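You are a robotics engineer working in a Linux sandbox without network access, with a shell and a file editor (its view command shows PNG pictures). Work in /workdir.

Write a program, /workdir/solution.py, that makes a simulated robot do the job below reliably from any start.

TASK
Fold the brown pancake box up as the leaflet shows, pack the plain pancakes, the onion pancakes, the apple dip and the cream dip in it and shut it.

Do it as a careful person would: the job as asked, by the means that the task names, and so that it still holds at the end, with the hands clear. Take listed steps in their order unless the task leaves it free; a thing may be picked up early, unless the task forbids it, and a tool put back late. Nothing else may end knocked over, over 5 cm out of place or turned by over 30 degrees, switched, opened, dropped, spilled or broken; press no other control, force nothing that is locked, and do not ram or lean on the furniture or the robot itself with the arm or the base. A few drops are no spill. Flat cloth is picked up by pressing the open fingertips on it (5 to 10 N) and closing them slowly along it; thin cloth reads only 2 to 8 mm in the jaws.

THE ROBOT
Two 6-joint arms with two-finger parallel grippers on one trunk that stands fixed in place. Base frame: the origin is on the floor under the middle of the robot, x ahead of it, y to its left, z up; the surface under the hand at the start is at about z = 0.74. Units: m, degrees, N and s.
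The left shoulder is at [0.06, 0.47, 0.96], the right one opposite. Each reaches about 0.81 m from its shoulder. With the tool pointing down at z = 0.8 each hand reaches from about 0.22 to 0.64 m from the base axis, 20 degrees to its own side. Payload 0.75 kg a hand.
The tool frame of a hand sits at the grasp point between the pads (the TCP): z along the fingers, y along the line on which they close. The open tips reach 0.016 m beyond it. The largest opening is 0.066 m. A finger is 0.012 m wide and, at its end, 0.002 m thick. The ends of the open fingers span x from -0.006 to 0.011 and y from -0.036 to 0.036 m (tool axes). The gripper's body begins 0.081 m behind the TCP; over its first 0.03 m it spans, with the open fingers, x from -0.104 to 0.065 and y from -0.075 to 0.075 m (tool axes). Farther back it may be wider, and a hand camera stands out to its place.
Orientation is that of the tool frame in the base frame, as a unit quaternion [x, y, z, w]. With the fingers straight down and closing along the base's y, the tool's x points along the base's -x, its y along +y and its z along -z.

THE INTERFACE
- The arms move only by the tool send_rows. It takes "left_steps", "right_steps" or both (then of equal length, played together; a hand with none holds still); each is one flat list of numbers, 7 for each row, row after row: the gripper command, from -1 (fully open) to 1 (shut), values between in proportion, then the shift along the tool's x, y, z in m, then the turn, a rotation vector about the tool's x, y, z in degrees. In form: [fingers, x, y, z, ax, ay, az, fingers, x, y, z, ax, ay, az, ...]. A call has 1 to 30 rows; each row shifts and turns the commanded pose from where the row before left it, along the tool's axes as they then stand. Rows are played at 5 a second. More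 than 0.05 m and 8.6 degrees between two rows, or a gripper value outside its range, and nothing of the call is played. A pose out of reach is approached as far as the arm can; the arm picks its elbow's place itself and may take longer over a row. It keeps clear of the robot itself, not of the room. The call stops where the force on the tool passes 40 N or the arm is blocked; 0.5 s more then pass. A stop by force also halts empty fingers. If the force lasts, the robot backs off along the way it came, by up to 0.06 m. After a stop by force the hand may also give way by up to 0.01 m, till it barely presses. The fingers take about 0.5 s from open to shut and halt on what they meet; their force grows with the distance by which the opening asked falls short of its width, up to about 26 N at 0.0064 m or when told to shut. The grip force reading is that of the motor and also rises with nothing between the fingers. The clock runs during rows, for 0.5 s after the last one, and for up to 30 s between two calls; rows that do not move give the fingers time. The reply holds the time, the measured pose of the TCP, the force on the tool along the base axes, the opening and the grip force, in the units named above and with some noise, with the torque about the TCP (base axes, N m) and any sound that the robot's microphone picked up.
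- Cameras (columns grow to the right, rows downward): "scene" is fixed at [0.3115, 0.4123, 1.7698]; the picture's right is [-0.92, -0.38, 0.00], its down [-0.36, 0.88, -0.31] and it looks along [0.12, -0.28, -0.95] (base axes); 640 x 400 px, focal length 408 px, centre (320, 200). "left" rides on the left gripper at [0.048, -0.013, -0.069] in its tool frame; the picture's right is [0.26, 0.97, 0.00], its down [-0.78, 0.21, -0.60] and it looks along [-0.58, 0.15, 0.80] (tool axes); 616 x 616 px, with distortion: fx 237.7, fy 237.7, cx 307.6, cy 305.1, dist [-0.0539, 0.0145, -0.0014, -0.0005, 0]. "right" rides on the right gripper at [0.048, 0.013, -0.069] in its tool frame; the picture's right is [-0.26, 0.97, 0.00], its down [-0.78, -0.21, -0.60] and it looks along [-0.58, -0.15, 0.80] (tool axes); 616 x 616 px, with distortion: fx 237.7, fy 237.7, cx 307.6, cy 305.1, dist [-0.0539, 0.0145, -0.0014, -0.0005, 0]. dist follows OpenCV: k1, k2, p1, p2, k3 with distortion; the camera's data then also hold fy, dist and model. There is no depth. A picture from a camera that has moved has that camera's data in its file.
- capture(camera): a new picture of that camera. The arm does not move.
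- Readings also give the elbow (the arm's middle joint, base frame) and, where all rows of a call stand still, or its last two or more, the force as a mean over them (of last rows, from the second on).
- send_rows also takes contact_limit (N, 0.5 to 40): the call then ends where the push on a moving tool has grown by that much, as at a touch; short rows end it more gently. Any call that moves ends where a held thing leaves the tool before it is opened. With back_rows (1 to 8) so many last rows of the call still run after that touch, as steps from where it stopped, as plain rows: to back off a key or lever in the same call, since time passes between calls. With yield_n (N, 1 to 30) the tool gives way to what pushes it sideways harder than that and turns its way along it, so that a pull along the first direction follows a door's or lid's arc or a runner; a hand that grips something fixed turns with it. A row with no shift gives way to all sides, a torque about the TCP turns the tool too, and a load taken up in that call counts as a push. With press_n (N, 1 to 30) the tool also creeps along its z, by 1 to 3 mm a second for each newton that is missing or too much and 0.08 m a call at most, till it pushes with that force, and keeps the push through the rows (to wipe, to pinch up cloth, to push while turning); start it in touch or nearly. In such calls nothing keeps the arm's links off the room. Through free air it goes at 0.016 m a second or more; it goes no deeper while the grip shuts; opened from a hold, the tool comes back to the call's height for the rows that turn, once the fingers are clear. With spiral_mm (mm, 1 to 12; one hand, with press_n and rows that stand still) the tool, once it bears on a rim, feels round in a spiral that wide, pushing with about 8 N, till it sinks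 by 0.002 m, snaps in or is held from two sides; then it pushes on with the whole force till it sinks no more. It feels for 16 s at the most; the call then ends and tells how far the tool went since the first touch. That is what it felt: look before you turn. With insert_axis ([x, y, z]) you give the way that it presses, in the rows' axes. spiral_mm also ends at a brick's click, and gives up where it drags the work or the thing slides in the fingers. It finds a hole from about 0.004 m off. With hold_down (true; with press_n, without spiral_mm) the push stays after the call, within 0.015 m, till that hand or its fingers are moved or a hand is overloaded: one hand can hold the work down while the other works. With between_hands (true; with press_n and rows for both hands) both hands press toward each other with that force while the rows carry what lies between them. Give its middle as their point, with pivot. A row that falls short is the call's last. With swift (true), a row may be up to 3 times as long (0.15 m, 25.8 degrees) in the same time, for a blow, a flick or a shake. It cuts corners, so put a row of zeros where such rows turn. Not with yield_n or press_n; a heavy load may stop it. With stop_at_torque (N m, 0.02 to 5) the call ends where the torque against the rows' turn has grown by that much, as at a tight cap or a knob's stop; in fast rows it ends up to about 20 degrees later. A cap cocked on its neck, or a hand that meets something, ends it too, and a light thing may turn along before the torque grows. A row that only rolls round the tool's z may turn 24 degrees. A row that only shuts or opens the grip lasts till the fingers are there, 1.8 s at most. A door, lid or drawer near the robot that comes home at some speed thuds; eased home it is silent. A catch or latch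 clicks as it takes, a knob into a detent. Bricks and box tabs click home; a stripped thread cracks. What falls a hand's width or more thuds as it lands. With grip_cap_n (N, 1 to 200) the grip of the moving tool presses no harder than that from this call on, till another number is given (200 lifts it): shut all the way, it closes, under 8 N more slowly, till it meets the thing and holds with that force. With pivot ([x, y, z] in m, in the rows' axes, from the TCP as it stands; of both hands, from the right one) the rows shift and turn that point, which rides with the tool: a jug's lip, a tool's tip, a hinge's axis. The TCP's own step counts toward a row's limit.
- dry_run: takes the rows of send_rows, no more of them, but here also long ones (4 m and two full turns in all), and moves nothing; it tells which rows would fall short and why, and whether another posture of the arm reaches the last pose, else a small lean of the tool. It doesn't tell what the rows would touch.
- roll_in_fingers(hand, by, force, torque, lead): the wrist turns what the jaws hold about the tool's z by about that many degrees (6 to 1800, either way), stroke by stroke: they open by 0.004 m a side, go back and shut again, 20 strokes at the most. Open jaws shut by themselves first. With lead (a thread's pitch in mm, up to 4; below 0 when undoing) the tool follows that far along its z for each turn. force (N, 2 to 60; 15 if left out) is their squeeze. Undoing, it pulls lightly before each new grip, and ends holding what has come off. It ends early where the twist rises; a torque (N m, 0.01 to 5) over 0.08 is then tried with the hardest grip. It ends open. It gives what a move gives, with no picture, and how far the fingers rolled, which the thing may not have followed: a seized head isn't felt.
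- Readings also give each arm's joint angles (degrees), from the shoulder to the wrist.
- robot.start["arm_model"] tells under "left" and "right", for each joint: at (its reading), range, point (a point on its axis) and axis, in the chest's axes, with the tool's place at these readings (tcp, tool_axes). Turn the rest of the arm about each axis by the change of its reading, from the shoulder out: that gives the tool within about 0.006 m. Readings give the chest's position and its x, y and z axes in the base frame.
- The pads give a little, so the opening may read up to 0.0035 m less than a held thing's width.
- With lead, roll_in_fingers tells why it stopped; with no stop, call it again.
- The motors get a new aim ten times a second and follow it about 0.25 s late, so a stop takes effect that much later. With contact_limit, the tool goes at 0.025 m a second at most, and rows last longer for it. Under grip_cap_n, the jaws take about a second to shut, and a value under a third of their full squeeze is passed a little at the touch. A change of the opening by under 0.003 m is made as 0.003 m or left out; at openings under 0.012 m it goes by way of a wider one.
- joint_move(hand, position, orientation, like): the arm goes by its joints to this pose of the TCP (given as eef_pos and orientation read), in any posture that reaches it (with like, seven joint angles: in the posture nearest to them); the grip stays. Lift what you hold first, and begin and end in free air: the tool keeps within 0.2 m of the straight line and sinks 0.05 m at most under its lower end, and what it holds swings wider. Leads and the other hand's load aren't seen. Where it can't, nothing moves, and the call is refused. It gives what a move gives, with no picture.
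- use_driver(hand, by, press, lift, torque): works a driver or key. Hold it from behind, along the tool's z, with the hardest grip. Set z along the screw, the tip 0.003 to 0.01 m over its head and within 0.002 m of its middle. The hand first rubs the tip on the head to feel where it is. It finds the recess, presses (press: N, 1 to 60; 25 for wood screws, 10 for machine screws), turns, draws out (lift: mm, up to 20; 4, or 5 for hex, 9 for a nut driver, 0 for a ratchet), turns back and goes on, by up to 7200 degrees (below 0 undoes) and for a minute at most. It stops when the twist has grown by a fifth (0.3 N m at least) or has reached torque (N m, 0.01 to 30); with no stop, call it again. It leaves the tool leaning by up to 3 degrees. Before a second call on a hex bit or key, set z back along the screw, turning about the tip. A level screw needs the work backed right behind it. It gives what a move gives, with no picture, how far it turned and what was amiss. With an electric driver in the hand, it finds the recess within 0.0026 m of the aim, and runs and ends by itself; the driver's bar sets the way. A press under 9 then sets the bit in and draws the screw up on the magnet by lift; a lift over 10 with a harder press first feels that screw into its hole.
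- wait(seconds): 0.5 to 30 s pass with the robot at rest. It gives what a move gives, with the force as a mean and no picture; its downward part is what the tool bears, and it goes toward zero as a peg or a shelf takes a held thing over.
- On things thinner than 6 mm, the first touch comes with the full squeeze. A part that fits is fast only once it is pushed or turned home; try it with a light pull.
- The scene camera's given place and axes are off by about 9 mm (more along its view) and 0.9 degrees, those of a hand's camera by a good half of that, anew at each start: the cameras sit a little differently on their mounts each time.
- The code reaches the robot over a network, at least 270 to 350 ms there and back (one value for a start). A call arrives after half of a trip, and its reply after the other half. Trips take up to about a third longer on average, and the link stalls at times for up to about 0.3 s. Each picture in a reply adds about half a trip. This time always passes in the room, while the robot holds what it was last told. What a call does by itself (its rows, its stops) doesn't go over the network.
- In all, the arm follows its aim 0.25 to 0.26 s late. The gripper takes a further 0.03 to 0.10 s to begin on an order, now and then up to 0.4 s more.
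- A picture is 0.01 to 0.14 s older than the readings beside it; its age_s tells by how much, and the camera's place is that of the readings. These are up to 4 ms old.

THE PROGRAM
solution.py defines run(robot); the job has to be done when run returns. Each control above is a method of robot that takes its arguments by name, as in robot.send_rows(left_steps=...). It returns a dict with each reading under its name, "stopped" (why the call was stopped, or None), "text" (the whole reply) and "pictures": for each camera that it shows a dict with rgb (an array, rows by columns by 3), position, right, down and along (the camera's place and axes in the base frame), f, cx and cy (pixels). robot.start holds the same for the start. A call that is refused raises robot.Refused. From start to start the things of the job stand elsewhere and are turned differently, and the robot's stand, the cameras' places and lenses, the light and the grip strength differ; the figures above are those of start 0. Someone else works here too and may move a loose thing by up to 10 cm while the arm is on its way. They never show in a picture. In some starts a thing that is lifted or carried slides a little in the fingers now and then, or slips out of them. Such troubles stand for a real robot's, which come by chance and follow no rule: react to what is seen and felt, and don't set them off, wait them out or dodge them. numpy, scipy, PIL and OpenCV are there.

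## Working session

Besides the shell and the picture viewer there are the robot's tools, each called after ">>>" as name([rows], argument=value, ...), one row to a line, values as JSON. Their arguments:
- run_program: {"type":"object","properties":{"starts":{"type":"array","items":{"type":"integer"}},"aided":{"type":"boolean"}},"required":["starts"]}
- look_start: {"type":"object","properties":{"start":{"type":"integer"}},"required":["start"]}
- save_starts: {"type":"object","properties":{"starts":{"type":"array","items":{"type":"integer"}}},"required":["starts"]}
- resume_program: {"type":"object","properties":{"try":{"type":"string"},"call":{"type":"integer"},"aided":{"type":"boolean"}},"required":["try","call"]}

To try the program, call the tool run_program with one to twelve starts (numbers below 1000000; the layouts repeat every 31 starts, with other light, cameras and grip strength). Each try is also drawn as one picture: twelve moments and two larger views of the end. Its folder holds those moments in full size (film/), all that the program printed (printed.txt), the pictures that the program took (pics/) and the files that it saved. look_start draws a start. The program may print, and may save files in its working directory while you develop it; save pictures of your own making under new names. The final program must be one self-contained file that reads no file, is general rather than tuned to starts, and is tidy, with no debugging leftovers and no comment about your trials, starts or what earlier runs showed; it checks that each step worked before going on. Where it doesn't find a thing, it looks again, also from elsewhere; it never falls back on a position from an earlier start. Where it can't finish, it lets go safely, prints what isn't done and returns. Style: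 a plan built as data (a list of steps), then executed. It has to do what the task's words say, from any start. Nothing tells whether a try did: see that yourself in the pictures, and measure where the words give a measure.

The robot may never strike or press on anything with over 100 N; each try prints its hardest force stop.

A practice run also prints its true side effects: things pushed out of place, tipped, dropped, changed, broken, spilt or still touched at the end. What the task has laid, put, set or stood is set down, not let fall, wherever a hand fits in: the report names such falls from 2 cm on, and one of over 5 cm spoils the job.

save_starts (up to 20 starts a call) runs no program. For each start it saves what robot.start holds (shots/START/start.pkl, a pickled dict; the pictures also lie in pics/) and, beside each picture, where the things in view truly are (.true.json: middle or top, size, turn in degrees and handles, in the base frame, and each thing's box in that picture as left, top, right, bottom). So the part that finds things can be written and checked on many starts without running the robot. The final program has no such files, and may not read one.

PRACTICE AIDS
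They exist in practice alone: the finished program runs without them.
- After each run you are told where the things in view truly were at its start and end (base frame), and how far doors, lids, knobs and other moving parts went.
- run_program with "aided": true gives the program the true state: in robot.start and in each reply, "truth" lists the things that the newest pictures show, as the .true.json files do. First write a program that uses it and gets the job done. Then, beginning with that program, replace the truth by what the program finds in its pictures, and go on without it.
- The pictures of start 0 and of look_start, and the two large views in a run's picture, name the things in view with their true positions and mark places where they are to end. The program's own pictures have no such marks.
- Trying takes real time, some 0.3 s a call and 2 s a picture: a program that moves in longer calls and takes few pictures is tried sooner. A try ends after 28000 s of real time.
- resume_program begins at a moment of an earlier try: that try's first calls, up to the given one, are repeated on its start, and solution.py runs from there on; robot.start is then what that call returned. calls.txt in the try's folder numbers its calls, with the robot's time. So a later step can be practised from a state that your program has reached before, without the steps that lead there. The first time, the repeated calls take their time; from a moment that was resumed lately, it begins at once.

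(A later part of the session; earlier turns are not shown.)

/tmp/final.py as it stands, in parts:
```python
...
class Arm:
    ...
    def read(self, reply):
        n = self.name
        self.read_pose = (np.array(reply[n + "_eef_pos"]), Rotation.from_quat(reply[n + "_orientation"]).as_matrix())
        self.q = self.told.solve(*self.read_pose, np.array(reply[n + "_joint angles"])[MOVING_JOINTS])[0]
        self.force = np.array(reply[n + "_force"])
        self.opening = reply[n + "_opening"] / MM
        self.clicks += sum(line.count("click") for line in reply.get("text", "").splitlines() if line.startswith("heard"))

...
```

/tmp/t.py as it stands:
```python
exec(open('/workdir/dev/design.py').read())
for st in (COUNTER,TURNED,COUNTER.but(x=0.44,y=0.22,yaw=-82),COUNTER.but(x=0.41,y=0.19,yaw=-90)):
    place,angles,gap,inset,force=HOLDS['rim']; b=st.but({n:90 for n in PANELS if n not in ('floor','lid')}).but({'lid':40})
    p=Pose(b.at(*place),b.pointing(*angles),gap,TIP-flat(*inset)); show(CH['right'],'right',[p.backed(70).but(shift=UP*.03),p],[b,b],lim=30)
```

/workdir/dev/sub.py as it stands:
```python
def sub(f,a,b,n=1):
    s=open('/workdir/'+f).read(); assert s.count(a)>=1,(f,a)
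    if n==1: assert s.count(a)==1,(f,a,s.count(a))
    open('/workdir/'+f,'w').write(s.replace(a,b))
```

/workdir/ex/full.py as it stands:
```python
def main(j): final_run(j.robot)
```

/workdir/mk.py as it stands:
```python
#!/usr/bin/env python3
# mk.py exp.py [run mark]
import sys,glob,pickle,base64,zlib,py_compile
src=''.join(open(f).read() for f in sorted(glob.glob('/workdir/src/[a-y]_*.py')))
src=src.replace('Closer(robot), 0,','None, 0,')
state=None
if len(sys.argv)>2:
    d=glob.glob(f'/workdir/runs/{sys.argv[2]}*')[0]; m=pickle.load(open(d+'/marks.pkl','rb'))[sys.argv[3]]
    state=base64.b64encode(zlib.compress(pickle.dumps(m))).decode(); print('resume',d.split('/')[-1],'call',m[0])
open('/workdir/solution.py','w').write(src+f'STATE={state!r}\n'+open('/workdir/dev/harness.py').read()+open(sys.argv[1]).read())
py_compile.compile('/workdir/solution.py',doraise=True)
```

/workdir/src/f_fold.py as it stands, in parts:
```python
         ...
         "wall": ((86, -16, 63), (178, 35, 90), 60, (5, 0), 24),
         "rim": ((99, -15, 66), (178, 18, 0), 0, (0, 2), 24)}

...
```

```bash
cd /workdir; cat > /tmp/e1.py <<'EOF'
exec(open('/workdir/dev/sub.py').read())
sub('src/f_fold.py','''"rim": ((99, -15, 66), (178, 18, 0), 0, (0, 2), 24)}''','''"rim": ((100, -15, 66), (178, 10, -90), 60, (-5, 0), 24)}''')
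EOF
python3 /tmp/e1.py
python3 /tmp/t.py; T=1 LIM=10 python3 dev/mock.py ex/part.py 12 | grep -E '^  ! (3[1-6]|2[7-9]|30)|MOCK|TROUB|Error'; ./mk.py ex/full.py
```

```text
    0 q [  39   49   88  111   58 -140]  
    1 q [  45   61   71  114   52 -136]  front wall:19(tip) lid:30(tip) right front ear:5(tip) right back ear:11(tip) right outer:1(tip) right rim:0(tip) right inner:2(tip) right wing:5(tip) table:24(cam)
    0 q [  35   52   81  102   63 -134]  
    1 q [  42   63   66  105   57 -131]  front wall:19(tip) lid:30(tip) right front ear:5(tip) right back ear:11(tip) right outer:1(tip) right rim:0(tip) right inner:2(tip) right wing:5(tip) table:24(cam)
    0 q [  37   55   74  102   60 -130]  
    1 q [  43   68   55  103   53 -124]  front wall:19(tip) lid:30(tip) right front ear:5(tip) right back ear:11(tip) right outer:1(tip) right rim:0(tip) right inner:2(tip) right wing:5(tip) table:24(cam)
    0 q [  41   44  100  121   58 -149]  
    1 q [  47   56   83  124   52 -147]  front wall:19(tip) lid:30(tip) right front ear:5(tip) right back ear:11(tip) right outer:1(tip) right rim:0(tip) right inner:2(tip) right wing:5(tip) table:24(cam)
  ! 29 r fetch:78/pick:45 easel:-15(tip@6/8) LIMIT 4 [37. 64. 45. -5. 38.  9.]
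  ! 29 r fetch:78/pick:47 easel:2(tip@0/5) LIMIT 4 [37. 64. 45. -5. 38.  9.]
  ! 29 r fetch:79/put:58 easel:5(tip@0/5) LIMIT 5 [37. 63. 45. -5. 39.  9.]
  ! 29 r fetch:79/put:58 guard:4(cam@18/27)
  ! 29 r fetch:79/put:65 guard:8(rail@3/9)
  ! 30 r fetch:79/put:61  LIMIT 8 [69. 61. 48. -0. 54. -0.]
  ! 30 r fetch:79/put:63  LIMIT 8 [69. 61. 48. -0. 54. -0.]
  ! 34 r perform:75/hold:131  LIMIT 7 [  45.   61.   71.  114.   52. -136.]
  ! 35 r tuck_in:118/unhold:137  LIMIT 7 [  45.   61.   71.  114.   52. -136.]
```

>>> run_program(starts=[12], aided=true)

```text
start 12: the program ran to its end; ended at 1715 s after 654 calls; force stops 0; side effects: none; picture: runs/068_start12/film.png
truly, at the start (base frame, m): brown pancake box middle [0.397, 0.232, 0.741], turned -76.0 degrees; plain pancakes middle [0.534, -0.049, 0.757], turned -11.0 degrees; brown pancake box inside top [0.4, 0.233, 0.743], turned -76.0 degrees; onion pancakes middle [0.597, -0.158, 0.757], turned -11.0 degrees; apple dip middle [0.615, -0.064, 0.757], turned -11.0 degrees; cream dip middle [0.516, -0.143, 0.757], turned -11.0 degrees; brown pancake box back wall middle [0.494, 0.257, 0.741], turned to -0.0 degrees (shut 90.0, open 0.0); brown pancake box left outer wall middle [0.363, 0.363, 0.741], turned to 0.0 degrees (shut 90.0, open 0.0); brown pancake box left back ear middle [0.46, 0.384, 0.741], turned to 0.0 degrees (shut 90.0, open 0.0); brown pancake box left wall top middle [0.354, 0.397, 0.741], turned to 0.0 degrees (shut 90.0, open 0.0); brown pancake box front wall middle [0.3, 0.207, 0.741], turned to 0.0 degrees (shut 90.0, open 0.0); brown pancake box lid middle [0.59, 0.282, 0.741], turned to 0.0 degrees (shut 90.0, open 0.0); brown pancake box left inner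 wall middle [0.346, 0.43, 0.741], turned to 0.0 degrees (shut 90.0, open 0.0); brown pancake box left front ear middle [0.268, 0.334, 0.741], turned to -0.0 degrees (shut 90.0, open 0.0); brown pancake box left lid wing middle [0.563, 0.394, 0.741], turned to 0.0 degrees (shut 90.0, open 0.0); brown pancake box right back ear middle [0.525, 0.13, 0.741], turned to 0.0 degrees (shut 90.0, open 0.0)
truly, at the end (base frame, m): brown pancake box middle [0.427, 0.202, 0.742], turned -87.0 degrees; brown pancake box left wall top middle [0.421, 0.302, 0.804], turned to 93.8 degrees (shut 90.0, open 0.0); brown pancake box left outer wall middle [0.421, 0.305, 0.773], turned to 89.6 degrees (shut 90.0, open 0.0); brown pancake box left lid wing middle [0.421, 0.294, 0.779], turned to 89.0 degrees (shut 90.0, open 0.0); brown pancake box left inner wall middle [0.421, 0.298, 0.773], turned to 85.5 degrees (shut 90.0, open 0.0); small red tray middle [0.566, -0.104, 0.746], turned -11.0 degrees; brown pancake box lid middle [0.427, 0.202, 0.802], turned to 91.0 degrees (shut 90.0, open 0.0); brown pancake box front wall middle [0.358, 0.198, 0.773], turned to 89.4 degrees (shut 90.0, open 0.0); brown pancake box tuck flap middle [0.361, 0.198, 0.772], turned to 88.6 degrees (shut 90.0, open 0.0); brown pancake box right wall top middle [0.433, 0.102, 0.804], turned to 94.9 degrees (shut 90.0, open 0.0); brown pancake box right outer wall middle [0.433, 0.098, 0.773], turned to 89.6 degrees (shut 90.0, open 0.0); brown pancake box right inner wall middle [0.432, 0.105, 0.773], turned to 85.3 degrees (shut 90.0, open 0.0); brown pancake box back wall middle [0.495, 0.206, 0.773], turned to 90.9 degrees (shut 90.0, open 0.0)
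truly, parts that move: brown pancake box back wall turns from 90 (shut) to 0 (open) degrees: -0 at the start, -0 to 151.3 on the way, 90.9 at the end; brown pancake box left outer wall turns from 90 (shut) to 0 (open) degrees: 0 at the start, 0 to 90.8 on the way, 89.6 at the end; brown pancake box left back ear turns from 90 (shut) to 0 (open) degrees: 0 at the start, -37.4 to 153.3 on the way, 89.6 at the end; brown pancake box left wall top turns from 90 (shut) to 0 (open) degrees: 0 at the start, -1.2 to 95 on the way, 93.8 at the end; brown pancake box front wall turns from 90 (shut) to 0 (open) degrees: 0 at the start, 0 to 150.8 on the way, 89.4 at the end; brown pancake box lid turns from 90 (shut) to 0 (open) degrees: 0 at the start, -11.3 to 91 on the way, 91 at the end; brown pancake box left inner wall turns from 90 (shut) to 0 (open) degrees: 0 at the start, 0 to 110.9 on the way, 85.5 at the end; brown pancake box left front ear turns from 90 (shut) to 0 (open) degrees: -0 at the start, -35 to 161.1 on the way, 89.6 at the end
F(-1,2,4) op65.5 | d(4,10,0) bw=91 fw=91 lbe=90 lfe=90 liw=86 llw=88 low=90 lwt=94 l=55 tf=50
Could not shut the lid: the lid stands at 58 degrees.
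  fit [ 1.8 -1.4  0.4] [0.2 0.2 0.1] 368 agree 0.88 lid 57+-0 left outer 89+-0
#628 looked l(-360,-100,225) e(0.0,1.5,5.4) F(-0,-0,5) op65.5 | d(5,5,-0) bw~91 fw=91 lbe=90 lfe=90 liw=86 llw=88 low=90 lwt=94 l=55 tf=50
== 35'' shut the lid #628 t=1649 d(5,5,-0) bw~91 fw=91 lbe=90 lfe=90 liw=86 llw=88 low=90 lwt=94 l=55 tf=50
#631 hold r(98,-17,66) e(-1.7,-1.7,0.5) F(7,-9,31) op59.5 | d(5,5,-0) bw=91 fw=91 l=55 rbe=90 rfe=90 riw=85 rlw=94 row=90 rwt=95 tf=50
#635 astride l(-18,-15,121) e(2.0,-2.1,0.2) F(8,8,-2) op56.0 | d(5,5,-0) bw~91 fw=91 llw=88 l=58 rbe=90 rfe=90 riw=85 rlw=94 row=90 rwt=95 tf=74
#636 astride l(-18,-15,120) e(2.1,-2.9,-0.7) F(9,6,-2) op50.9 | d(5,5,-0) bw~90 fw=91 llw=88 l=60 rbe=90 rfe=90 riw=85 rlw=94 row=90 rwt=95 tf=87
#637 astride l(-17,-16,120) e(2.9,-3.4,-0.7) F(9,6,-1) op43.9 | d(5,5,-0) bw~89 fw=91 llw=88 l=62 rbe=90 rfe=90 riw=85 rlw=94 row=90 rwt=95 tf=100
#638 astride l(-16,-23,110) e(3.5,-3.6,0.3) F(2,-0,7) op44.0 | d(5,5,-0) bw~89 fw=91 llw=88 l=67 rbe=90 rfe=90 riw=85 rlw=94 row=90 rwt=95 tf=99
#639 astride l(-16,-25,102) e(4.2,-1.2,1.6) F(0,-4,5) op39.4 | d(5,5,-0) bw~89 fw=91 llw=88 l=72 rbe=90 rfe=90 riw=85 rlw=94 row=90 rwt=95 tf=102
#640 astride l(-20,-27,91) e(-0.2,-0.4,0.2) F(-5,-5,2) op40.6 | d(5,5,-0) bw~91 fw=90 llw=89 l=77 rbe=90 rfe=90 riw=85 rlw=94 row=90 rwt=95 tf=99
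#641 freed l(-22,-29,82) e(-2.3,-0.4,-1.7) F(-7,-5,1) op66.0 | d(5,5,-0) bw~91 fw=90 lfe=90 l=81 rbe=90 rfe=90 riw=85 rlw=94 row=90 rwt=95 tf=97
#642 down l(-21,-30,67) e(-1.5,-0.1,-1.4) F(1,2,7) op66.0 | d(5,5,-0) bw~91 fw=90 lfe=90 l=90 rbe=90 rfe=90 riw=85 rlw=94 row=90 rwt=95 tf=90
#643 pushed l(-22,-31,65) e(-1.6,-0.4,-3.3) F(-2,-2,8) op66.0 | d(5,5,-0) bw~91 fw=90 lfe=90 l=91 rbe=90 rfe=90 riw=85 rlw=94 row=90 rwt=95 tf=88
#644 off l(-19,-35,119) e(0.8,-0.2,0.8) F(1,1,-7) op66.0 | d(5,5,-0) bw~91 fw=89 lwt=94 l=91 rbe=90 rfe=90 riw=85 rlw=94 row=90 rwt=95 tf=89
  fit [-2.9 -0.8 -0.2] [0.2 0.2 0.1] 424 agree 0.99 lid 87+-0
#652 looked l(-200,-16,122) e(0.6,1.9,2.3) F(-0,3,5) op66.0 | d(5,8,0) bw=91 fw=89 lbe=90 lfe=90 liw=86 llw=89 low=90 lwt=94 l=91 tf=89
== 36'' take the hands away #652 t=1708 d(5,8,0) bw=91 fw=89 lbe=90 lfe=90 liw=86 llw=89 low=90 lwt=94 l=91 tf=89
The box is folded, packed and shut.
== end  #654 t=1714 d(5,8,0) bw~91 fw=89 lbe=90 lfe=90 liw=86 llw=89 low=90 lwt=94 l=91 tf=89
```

```bash
cd /workdir; grep -nE "^==|Could|STOP|NOTE|scan" runs/068_start12/printed.txt | cut -c1-150 | sed -E 's/ (lbe|lfe|liw|low|lwt)=[0-9]+//g' | awk '{print}' | cut -c1-130; awk '/^== 31/,/^Could not shut/' runs/068_start12/printed.txt | sed -E 's/ (lbe|lfe|liw|low|lwt|rbe|rfe|riw|row|rwt)=[0-9]+//g' | cut -c1-150
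```

```text
1:== 0 find the flat box #0 t=0 d(20,14,14) 
7:== 1 lift the left back ear #34 t=87 d(4,5,-0) 
15:== 2 raise the back wall #49 t=123 d(5,3,-0)
28:== 3 lift the left inner wall #69 t=174 d(4,7,0) bw~54 fw~1
36:== 4 lift the front wall #82 t=209 d(3,7,0) bw~54 fw~1
44:== 5 raise the front wall #95 t=248 d(3,8,0) bw~54 fw~19
50:== 6 crease the front wall #107 t=288 d(3,8,0) bw~54 fw~61
63:== 7 crease the back wall #125 t=335 d(3,8,0) bw~54 fw~88 lfe=-16 rfe=-16
74:== 8 swing in the left back ear #140 t=376 d(3,8,0) bw~87 fw~88 lfe=-16 rbe=-18 rfe=-16
78:== 9 swing in the left front ear #147 t=405 d(3,8,0) bw~80 fw~88 lfe=-16 rfe=-16
84:== 10 square the left back ear #158 t=437 d(4,8,0) bw~80 fw~82 rbe=-18 rfe=-16
86:== 11 square the left front ear #165 t=458 d(4,8,0) bw~80 fw~82 rbe=-18 rfe=-16
88:== 12 stand the long walls upright for the left end #171 t=470 d(4,8,0) bw~80 fw~82 rbe=-18 rfe=-16
97:== 13 raise the left outer wall #189 t=513 d(3,8,0) bw~87 fw~87 rbe=-18 rfe=-16
106:== 14 roll the left inner wall down #199 t=545 d(4,10,0) bw~85 fw~86 rfe=-16
109:#204 STOP stopped in row 4 (left hand): the held thing left the tool; the commanded pose is now the measured one
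112:#209 STOP stopped in row 4 (left hand): the held thing left the tool; the commanded pose is now the measured one
113:#211 STOP stopped in row 4 (left hand): the held thing left the tool; the commanded pose is now the measured one
116:== 15 press the left tabs home #215 t=581 d(3,11,0) bw~85 fw~86 rfe=-16
117:#219 NOTE heard: click, click
120:== 16 turn the box round #223 t=597 d(3,11,0) bw~88 fw~88 rbe=-18 rfe=-16
128:== 17 lift the right inner wall #246 t=656 d(3,5,-0) bw=88 fw=88 rbe=-18 rfe=-16
137:== 18 swing in the right back ear #262 t=700 d(2,6,1) bw=88 fw=88 riw=22
141:== 19 swing in the right front ear #269 t=728 d(2,6,1) bw~89 fw=88 rbe=89 riw=22
147:== 20 square the right back ear #280 t=760 d(3,7,1) bw=90 fw=89 riw=22
149:== 21 square the right front ear #286 t=775 d(3,7,1) bw~89 fw=89 rfe=92 riw=22
151:== 22 stand the long walls upright for the right end #292 t=787 d(3,7,1) bw~89 fw=89 rfe=90 riw=22
152:== 23 raise the right outer wall #292 t=787 d(3,7,1) bw~89 fw=89 rfe=90 riw=22
161:== 24 roll the right inner wall down #302 t=816 d(3,7,1) bw~89 fw~89 rfe=90 riw=33 row=51 rwt=51
164:#307 STOP stopped in row 4 (left hand): the held thing left the tool; the commanded pose is now the measured one
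167:#312 STOP stopped in row 4 (left hand): the held thing left the tool; the commanded pose is now the measured one
168:#314 STOP stopped in row 4 (left hand): the held thing left the tool; the commanded pose is now the measured one
171:== 25 press the right tabs home #318 t=853 d(4,7,-0) bw~89 fw~89 rfe=90 riw=100 row=90 rwt=80
172:#322 NOTE heard: click, click
174:== 26 turn the box back #325 t=868 d(4,8,-0) bw=90 fw=89 rwt=89
182:== 27 pack the plain pancakes #348 t=925 d(5,6,-0) bw=90 fw=89
205:== 28 pack the onion pancakes #383 t=1008 d(5,7,-0) bw=90 fw=89
227:== 29 pack the apple dip #417 t=1096 d(5,6,-0) bw=90 fw=89
249:== 30 pack the cream dip #451 t=1184 d(5,6,-0) bw=90 fw=89
271:== 31 bend the lid's end flap #485 t=1270 d(5,6,-0) bw=90 fw=89
279:== 32 bend the lid's left wing #503 t=1320 d(6,2,-0) bw=90 fw=90 rbe=90 rfe=90 riw=86 row=90 rwt=95 tf=64
290:== 33 bend the lid's right wing #519 t=1367 d(6,2,-1) bw=89 fw=90 rbe=90 rfe=90 riw=86 row=90 rwt=95 tf=64
302:== 34 lower the lid #544 t=1440 d(6,2,-0) bw~89 fw~89 llw=87 rlw=94 tf=64
311:== 35 shut the lid #559 t=1489 d(5,9,0) bw~91 fw=90 llw=87 l=35 rbe=90 rfe=90 riw=86 rlw=94 row=90 rwt=95
323:scan lid 57
326:Could not shut the lid: the lid stands at 56 degrees.
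329:== 35' shut the lid #592 t=1565 d(6,5,0) bw~91 fw~91 llw=88 l=54 rlw=94 tf=50
342:scan lid 57
345:Could not shut the lid: the lid stands at 58 degrees.
348:== 35'' shut the lid #628 t=1649 d(5,5,-0) bw~91 fw=91 llw=88 l=55 tf=50
362:== 36'' take the hands away #652 t=1708 d(5,8,0) bw=91 fw=89 llw=89 l=91 tf=89
364:== end  #654 t=1714 d(5,8,0) bw~91 fw=89 llw=89 l=91 tf=89
== 31 bend the lid's end flap #485 t=1270 d(5,6,-0) bw=90 fw=89
#488 hold r(86,-15,61) e(-0.0,1.2,-2.2) F(4,-3,29) op59.5 | d(5,6,-0) bw=90 fw=89
#492 gripped l(-59,70,233) e(2.9,-0.4,3.1) F(-1,0,5) op1.9 | d(5,6,-0) bw~89 fw=89
#494 bent l(-58,42,183) e(4.1,-3.0,1.5) F(-1,-6,8) op2.0 | d(5,6,-0) bw~89 fw=89 l=2 tf=122
#495 eased l(-59,39,209) e(3.3,-2.1,1.9) F(1,-2,-2) op1.9 | d(5,6,-0) bw~89 fw=89 tf=74
#497 off l(-105,3,220) e(2.5,-0.4,3.3) F(3,9,-6) op23.9 | d(5,6,-0) bw=90 fw=89 tf=64
  fit [ 1.4 -1.  -0.1] [0.2 0.2 0.1] 370 agree 0.99 tuck 59+-2 lid 1+-0
#503 looked l(-359,-95,226) e(1.9,1.5,6.2) F(-0,1,5) op65.6 | d(6,2,-0) bw=90 fw=90 tf=64
== 32 bend the lid's left wing #503 t=1320 d(6,2,-0) bw=90 fw=90 tf=64
#505 behind l(-129,87,120) e(1.8,-1.1,3.2) F(-0,3,4) op49.6 | d(6,2,-0) bw~89 fw~89
#506 swung 15 l(-130,47,116) e(4.4,-5.4,1.1) F(-3,11,-8) op50.0 | d(6,2,-0) bw~91 fw~89 llw=18
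#507 swung 30 l(-126,39,115) e(3.9,-4.7,1.0) F(-4,10,-8) op50.0 | d(6,2,-0) bw~91 fw~89 llw=30
#508 swung 50 l(-115,29,114) e(5.9,-4.5,0.8) F(-4,8,-8) op49.8 | d(6,2,-0) bw~91 fw~89 llw=53
#509 swung 90 l(-87,20,118) e(7.1,-6.7,2.0) F(-3,1,-8) op49.6 | d(6,2,-0) bw~91 fw~89 llw=97
#510 swung 130 l(-62,38,122) e(4.1,-1.8,3.1) F(-4,-6,-3) op49.4 | d(6,2,-0) bw~89 fw~89 llw=133 l=-3
#511 swung 166 l(-52,65,121) e(-0.8,0.9,3.1) F(-2,-9,4) op49.2 | d(6,2,-0) bw~87 fw~89 llw=164 l=-6
#512 eased l(-101,25,118) e(1.6,-2.4,1.8) F(1,-7,6) op49.6 | d(6,2,-0) bw~89 fw~89 llw=87
  fit [-8.  -2.1  0.5] [0.2 0.2 0.1] 322 agree 0.98 left wing 90+-1 lid -2+-0
#519 looked l(-360,-93,225) e(0.7,0.6,5.1) F(0,0,5) op65.6 | d(6,2,-1) bw=89 fw=90 tf=64
== 33 bend the lid's right wing #519 t=1367 d(6,2,-1) bw=89 fw=90 tf=64
#525 hold l(85,-18,63) e(-0.5,-2.1,0.3) F(-2,-1,22) op59.7 | d(6,2,-1) bw=89 fw=90 llw=87 tf=64
#527 behind r(-130,92,115) e(0.0,1.0,-1.0) F(-10,-13,6) op50.5 | d(6,2,-1) bw~89 fw~89 llw=87
#528 swung 15 r(-126,48,112) e(7.8,-6.8,-2.8) F(9,18,-10) op51.2 | d(6,2,-1) bw~91 fw~89 llw=87 rlw=16
#529 swung 30 r(-124,41,111) e(5.7,-4.8,-3.7) F(7,17,-10) op51.2 | d(6,1,-1) bw~91 fw~89 llw=87 rlw=27
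#530 swung 50 r(-119,36,113) e(1.9,0.1,-2.5) F(5,13,-8) op51.0 | d(6,1,-1) bw~91 fw~89 llw=87 rlw=41
#531 swung 90 r(-84,18,119) e(10.1,-11.3,0.9) F(-13,-11,5) op50.5 | d(6,1,-1) bw~91 fw~89 llw=87 rlw=108
#532 swung 130 r(-65,43,121) e(1.0,0.7,0.5) F(-13,-13,6) op50.3 | d(6,1,-1) bw~88 fw~89 llw=87 l=-4 rlw=140
#533 swung 166 r(-59,77,118) e(-7.4,10.2,0.2) F(-12,-13,8) op50.0 | d(6,1,-1) bw~85 fw~89 l=-11 rlw=172
#534 eased r(-102,33,118) e(0.4,2.6,0.1) F(12,13,-9) op50.5 | d(6,1,-1) bw~89 fw~89 llw=87 rlw=94
  fit [ 1.9 -2.7 -0.4] [0.2 0.2 0.1] 344 agree 0.99 right wing 95+-1 lid -2+-0
#544 looked l(-362,-94,225) e(-0.8,0.9,5.2) F(-0,2,5) op65.6 | d(6,2,-0) bw~89 fw~89 llw=87 rlw=94 tf=64
== 34 lower the lid #544 t=1440 d(6,2,-0) bw~89 fw~89 llw=87 rlw=94 tf=64
#547 hold r(99,-16,66) e(-1.3,-1.3,0.3) F(1,0,27) op59.5 | d(6,2,-0) bw=89 fw=90 rlw=94 tf=64
#549 behind l(-17,92,177) e(2.8,-0.8,4.8) F(2,4,5) op0.0 | d(6,2,-0) bw~89 fw=90 llw=87 rlw=94 tf=64
#550 broken l(-17,31,170) e(3.2,-1.2,1.5) F(9,15,0) op0.0 | d(6,2,-0) bw~91 fw=90 llw=87 l=20 rlw=94 tf=64
#551 lowered l(-18,-12,143) e(2.2,0.5,4.4) F(8,11,1) op0.0 | d(6,2,-0) bw~91 fw~89 llw=88 l=46 rlw=94 tf=64
#552 far l(-17,-32,112) e(2.6,-1.0,2.9) F(1,3,6) op0.0 | d(6,2,-0) bw~91 fw=90 llw=88 l=65 rlw=94 tf=64
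#553 eased l(-20,14,163) e(-0.4,-0.5,2.4) F(-8,-10,-2) op0.0 | d(6,2,-0) bw~91 fw=90 llw=87 l=35 rlw=94 tf=64
  fit [-6.3 -2.  -0.6] [0.2 0.2 0.1] 301 agree 0.95 lid 36+-0
#559 looked l(-200,-15,122) e(1.4,0.4,1.7) F(-1,4,2) op65.8 | d(5,9,0) bw~91 fw=90 llw=87 l=35 rlw=94
== 35 shut the lid #559 t=1489 d(5,9,0) bw~91 fw=90 llw=87 l=35 rlw=94
#563 astride l(-18,-4,135) e(1.6,-0.7,2.8) F(8,10,0) op56.0 | d(5,9,0) bw~91 fw=90 llw=88 l=49 rlw=94 tf=70
#564 astride l(-18,-10,129) e(1.7,-2.2,2.0) F(8,6,1) op49.4 | d(5,9,0) bw~91 fw=90 llw=88 l=54 rlw=94 tf=83
#565 astride l(-18,-16,123) e(2.2,-4.4,1.1) F(9,6,-2) op42.6 | d(5,9,0) bw~91 fw=90 llw=88 l=59 rlw=94 tf=96
#566 astride l(-17,-22,111) e(2.6,-3.3,1.5) F(1,-2,8) op42.7 | d(5,9,0) bw~91 fw=90 llw=88 l=65 rlw=94 tf=97
#567 astride l(-17,-22,111) e(3.1,1.2,10.5) F(-4,-8,22) op42.1 | d(5,9,0) bw~90 fw=91 llw=88 l=66 rlw=94 tf=98
#568 astride l(-17,-19,109) e(3.0,7.3,19.0) F(-15,-12,27) op42.8 | d(5,9,0) bw~87 fw=90 llw=88 l=70 rlw=94 tf=93
#569 freed l(-23,-29,82) e(-2.7,-0.3,-1.4) F(-7,-6,2) op66.0 | d(5,9,0) bw~91 fw=90 l=81 rlw=94 tf=64
#570 down l(-23,-31,72) e(-2.7,-0.7,3.4) F(-3,-3,18) op65.2 | d(5,9,0) bw~91 fw=91 l=87 rlw=94 tf=46
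#571 pushed l(-23,-31,71) e(-2.6,-0.9,3.0) F(-2,-3,20) op65.5 | d(5,10,0) bw~91 fw=91 l=87 rlw=94 tf=42
#572 off l(-21,-35,119) e(-0.7,-0.6,1.1) F(-0,0,-7) op66.0 | d(5,10,0) bw~91 fw=91 llw=88 l=64 rlw=94 tf=50
  fit [ 0.5 -0.1 -0.2] [0.2 0.2 0.2] 262 agree 0.66 lid 86+-1
scan lid 57
  fit [-0.4 -0.1 -0. ] [0.2 0.2 0.2] 297 agree 0.79 lid 56+-0
#580 looked l(-200,-20,122) e(-0.2,0.9,2.1) F(-1,2,5) op66.0 | d(5,10,1) bw=91 fw=91 llw=88 l=54 tf=50
Could not shut the lid: the lid stands at 56 degrees.
```

View /workdir/runs/068_start12/film.png

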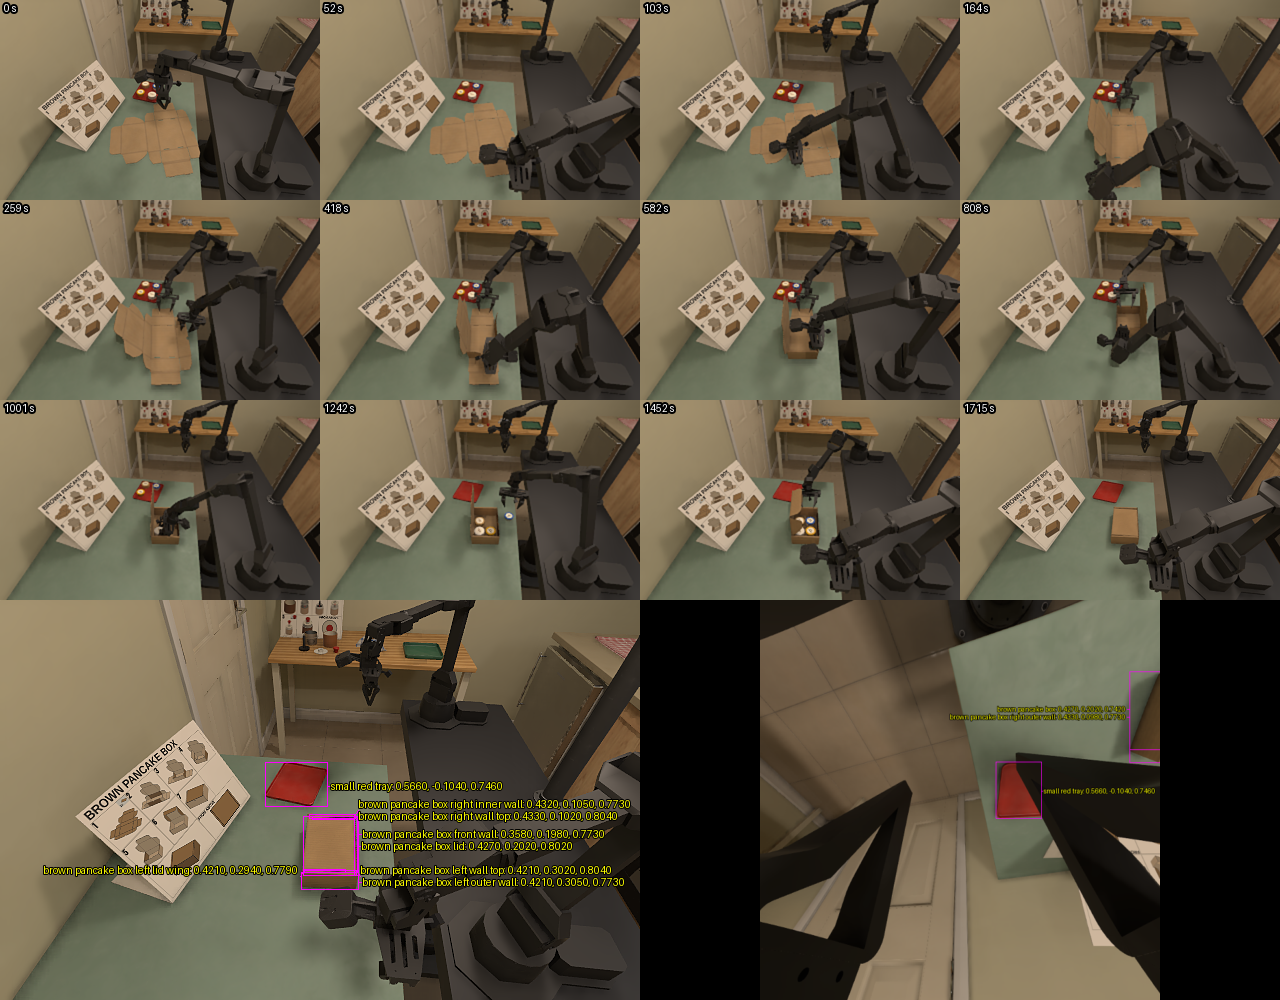

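```bash
cd /workdir && ls && wc -l src/*.py && cat src/h_lid.py
```

```text
__pycache__
dev
ex
fin.py
mk.py
pics
runs
shots
solution.py
src
start0
   91 src/a_base.py
  296 src/b_arm.py
  115 src/c_box.py
  218 src/d_see.py
   48 src/d_tubs.py
  107 src/e_job.py
  340 src/f_fold.py
  107 src/g_pack.py
  142 src/h_lid.py
  114 src/i_plan.py
 1578 total


# ---------------------------------------------------------------- the lid

class Closer(Packer):
    def bend_tuck(self, most=125):
        """Take the lid's end flap by its faces and bend it over."""
        arm = self.left
        grasp = Pose(flat(-62, 297, CARD / 2), pointing(-40, 0), 0, PAD)
        around = self.box.carry("tuck", grasp.but(gap=36))
        arm.travel(around.backed(60).but(shift=self.box.axes @ flat(0, -20)))
        arm.move(around.backed(60), around, step=12)
        arm.grip(0)
        say("gripped")
        require(arm.opening > 0.8, "the tuck was missed")
        self.lead("tuck", grasp, self.box.but({"tuck": most}))
        say("bent")
        self.lead("tuck", grasp, self.box.but({"tuck": 75}))
        say("eased")
        self.box = self.box.but({"tuck": sprung(most)})
        arm.grip(24)
        arm.move(arm.goal.backed(60), step=12)
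        say("off")

    def swing_wing(self, most=166):
        wing, arm = "left wing", self.worker

        def pushing(folds, forces):
            def pose_at(box):
                fold = box.folds[wing]
                force = ramp(fold, folds, forces)
                box = box.but({"lid": box.folds["lid"] + 1.2 * force * cos(fold)})
                return Pose(box.on(wing, -135, 184, 0), box.pointing(ramp(fold, [100, 160], [16, 23]), 18, 90), 50, fingertip(-1, 50),
                            box.placing(wing)[0][:, 2] * force)
            return pose_at

        over, back = pushing([0, 12, 40], [0, 7, 6]), pushing([92, most], [0, 6])
        behind = over(self.box.but({wing: -25}))
        arm.travel(behind.backed(70).but(shift=self.box.axes @ flat(-20, -50)))
        arm.move(behind.backed(70).but(shift=self.box.axes @ flat(0, 20)), behind, step=14)
        say("behind", arm)
        for a, b in zip([-25, 15, 30, 50, 90, 130], [15, 30, 50, 90, 130, most]):
            self.stroke(wing, over, a, b, step=4)
            say(f"swung {b}", arm)
        self.stroke(wing, back, most, 78, step=4)
        say("eased", arm)
        self.box = self.box.but({wing: 92})
        self.retreat(70)

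    def swing_far_wing(self):
        """Bend the right wing with the right hand, while the left one holds the box."""
        self.worker, self.box = self.right, self.box.mirrored()
        try:
            self.hold("wall")
            self.swing_wing()
            self.right.travel(REST["right"])
            self.unhold()
        finally:
            self.worker, self.box = self.left, self.box.mirrored()

    def on_lid(self, box, dip, gap, force):
        """The far finger's tip on the lid, with the near one over the end flap."""
        return Pose(box.on("lid", -20, TUCK_CREASE - 35, 0), box.pointing(90, dip), gap, fingertip(1, gap), -UP * force)

    def astride(self, box):
        """One fingertip on the lid and the other on its end flap."""
        fold = box.folds["lid"]
        inset = ramp(fold, [66, 76], [35, 24])
        x, y, z = box.local(box.on("lid", -20, TUCK_CREASE - 35, 0)) - box.local(box.on("tuck", -20, TUCK_CREASE + inset, 0))
        return self.on_lid(box, np.degrees(np.arctan2(y, z)), np.hypot(y, z), ramp(fold, [40, 50], [0, 3]))

    def lower_lid(self):
        """Push the lid half shut, so that its wings enter the box."""
        def pushing(folds, forces):
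            def pose_at(box):
                push = box.placing("lid")[0][:, 2] * ramp(box.folds["lid"], folds, forces)
                return Pose(box.on("lid", -20, TUCK_CREASE - 24, -2), box.pointing(90, 90), 0, push=push)
            return pose_at

        over, back = pushing([-3, 10, 30], [0, 4, 3]), pushing([38, 68], [0, 3])
        start = over(self.box.but({"lid": -10}))
        self.left.travel(Pose(self.box.at(-170, 0, 240), start.axes, 0))
        self.left.move(Pose(self.box.at(-80, 50, 245), start.axes, 0), start.but(shift=UP * 0.05), start, step=16)
        say("behind")
        self.stroke("lid", over, -10, 22, step=2)
        say("broken")
        self.stroke("lid", over, 22, 50, step=2)
        say("lowered")
        self.stroke("lid", over, 50, 68, step=2)
        say("far")
        self.stroke("lid", back, 68, 32, step=2)
        say("eased")
        self.box = self.box.but({"lid": 40, "tuck": 68})
        self.left.move(self.left.goal.backed(60), step=12)
        self.left.move(self.left.goal.but(shift=self.box.axes @ flat(-150, -20)), step=30)

    def tuck_in(self):
        """Shut the lid with one fingertip while the other steers its end flap in behind the front wall."""
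        start = self.astride(self.box)
        around = Pose(start.tcp, start.axes, FULL_GAP, np.zeros(3))
        self.left.travel(around.backed(60).but(shift=self.box.axes @ flat(-150, 0)))
        self.left.move(around.backed(60), step=30)
        self.left.move(around, step=10)
        for lid, tuck in [(48, 80), (52, 95), (56, 110), (64, 110), (70, 108), (76, 101)]:
            box = self.box.but({"lid": max(lid, self.box.folds["lid"]), "tuck": tuck})
            self.steer([(b, self.astride(b)) for b in self.box.toward(box, degrees=3)])
            say("astride")
        self.box = self.box.but({"lid": 80, "tuck": 95})
        self.left.move(self.on_lid(self.box, 80, FULL_GAP, 6), step=4)
        say("freed")
        self.steer([(b, self.on_lid(b, 85, FULL_GAP, 6)) for b in self.box.toward(self.box.but({"lid": 89, "tuck": 90}), degrees=2)])
        say("down")
        self.left.move(self.left.goal.but(push=-UP * 12), rest=2)
        say("pushed")
        self.left.move(self.left.goal.backed(50), step=8)
        say("off")
        self.left.move(self.left.goal.but(shift=self.box.axes @ flat(-130, 0, 30)), step=30)
        self.unhold()

    def rest(self):
        for arm in (self.left, self.right):
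            arm.travel(REST[arm.name])

    def let_go(self):
        """Put back a tub that is held, ease off, open the fingers and take both hands away."""
        carried, self.carried, self.seen = self.carried, None, False
        with suppress(Trouble):
            if carried and carried[0].opening > 40:
                self.put(*carried)
        for arm in sorted((self.left, self.right), key=lambda arm: arm is self.holder):
            if np.linalg.norm(arm.point() - REST[arm.name].place) < 20 * MM:
                continue
            with suppress(Trouble):
                if arm is self.holder:
                    self.unhold()
                else:
                    arm.move(arm.goal.but(push=(0, 0, 0)))
                    arm.grip(min(arm.opening + 24, FULL_GAP))
                    arm.move(arm.goal.backed(80), step=10)
            for pose in [arm.goal.aloft(OVERHEAD), REST["left"].aloft(OVERHEAD)] * (arm is self.left) + [REST[arm.name]]:
                with suppress(Trouble):
                    arm.travel(pose)
```

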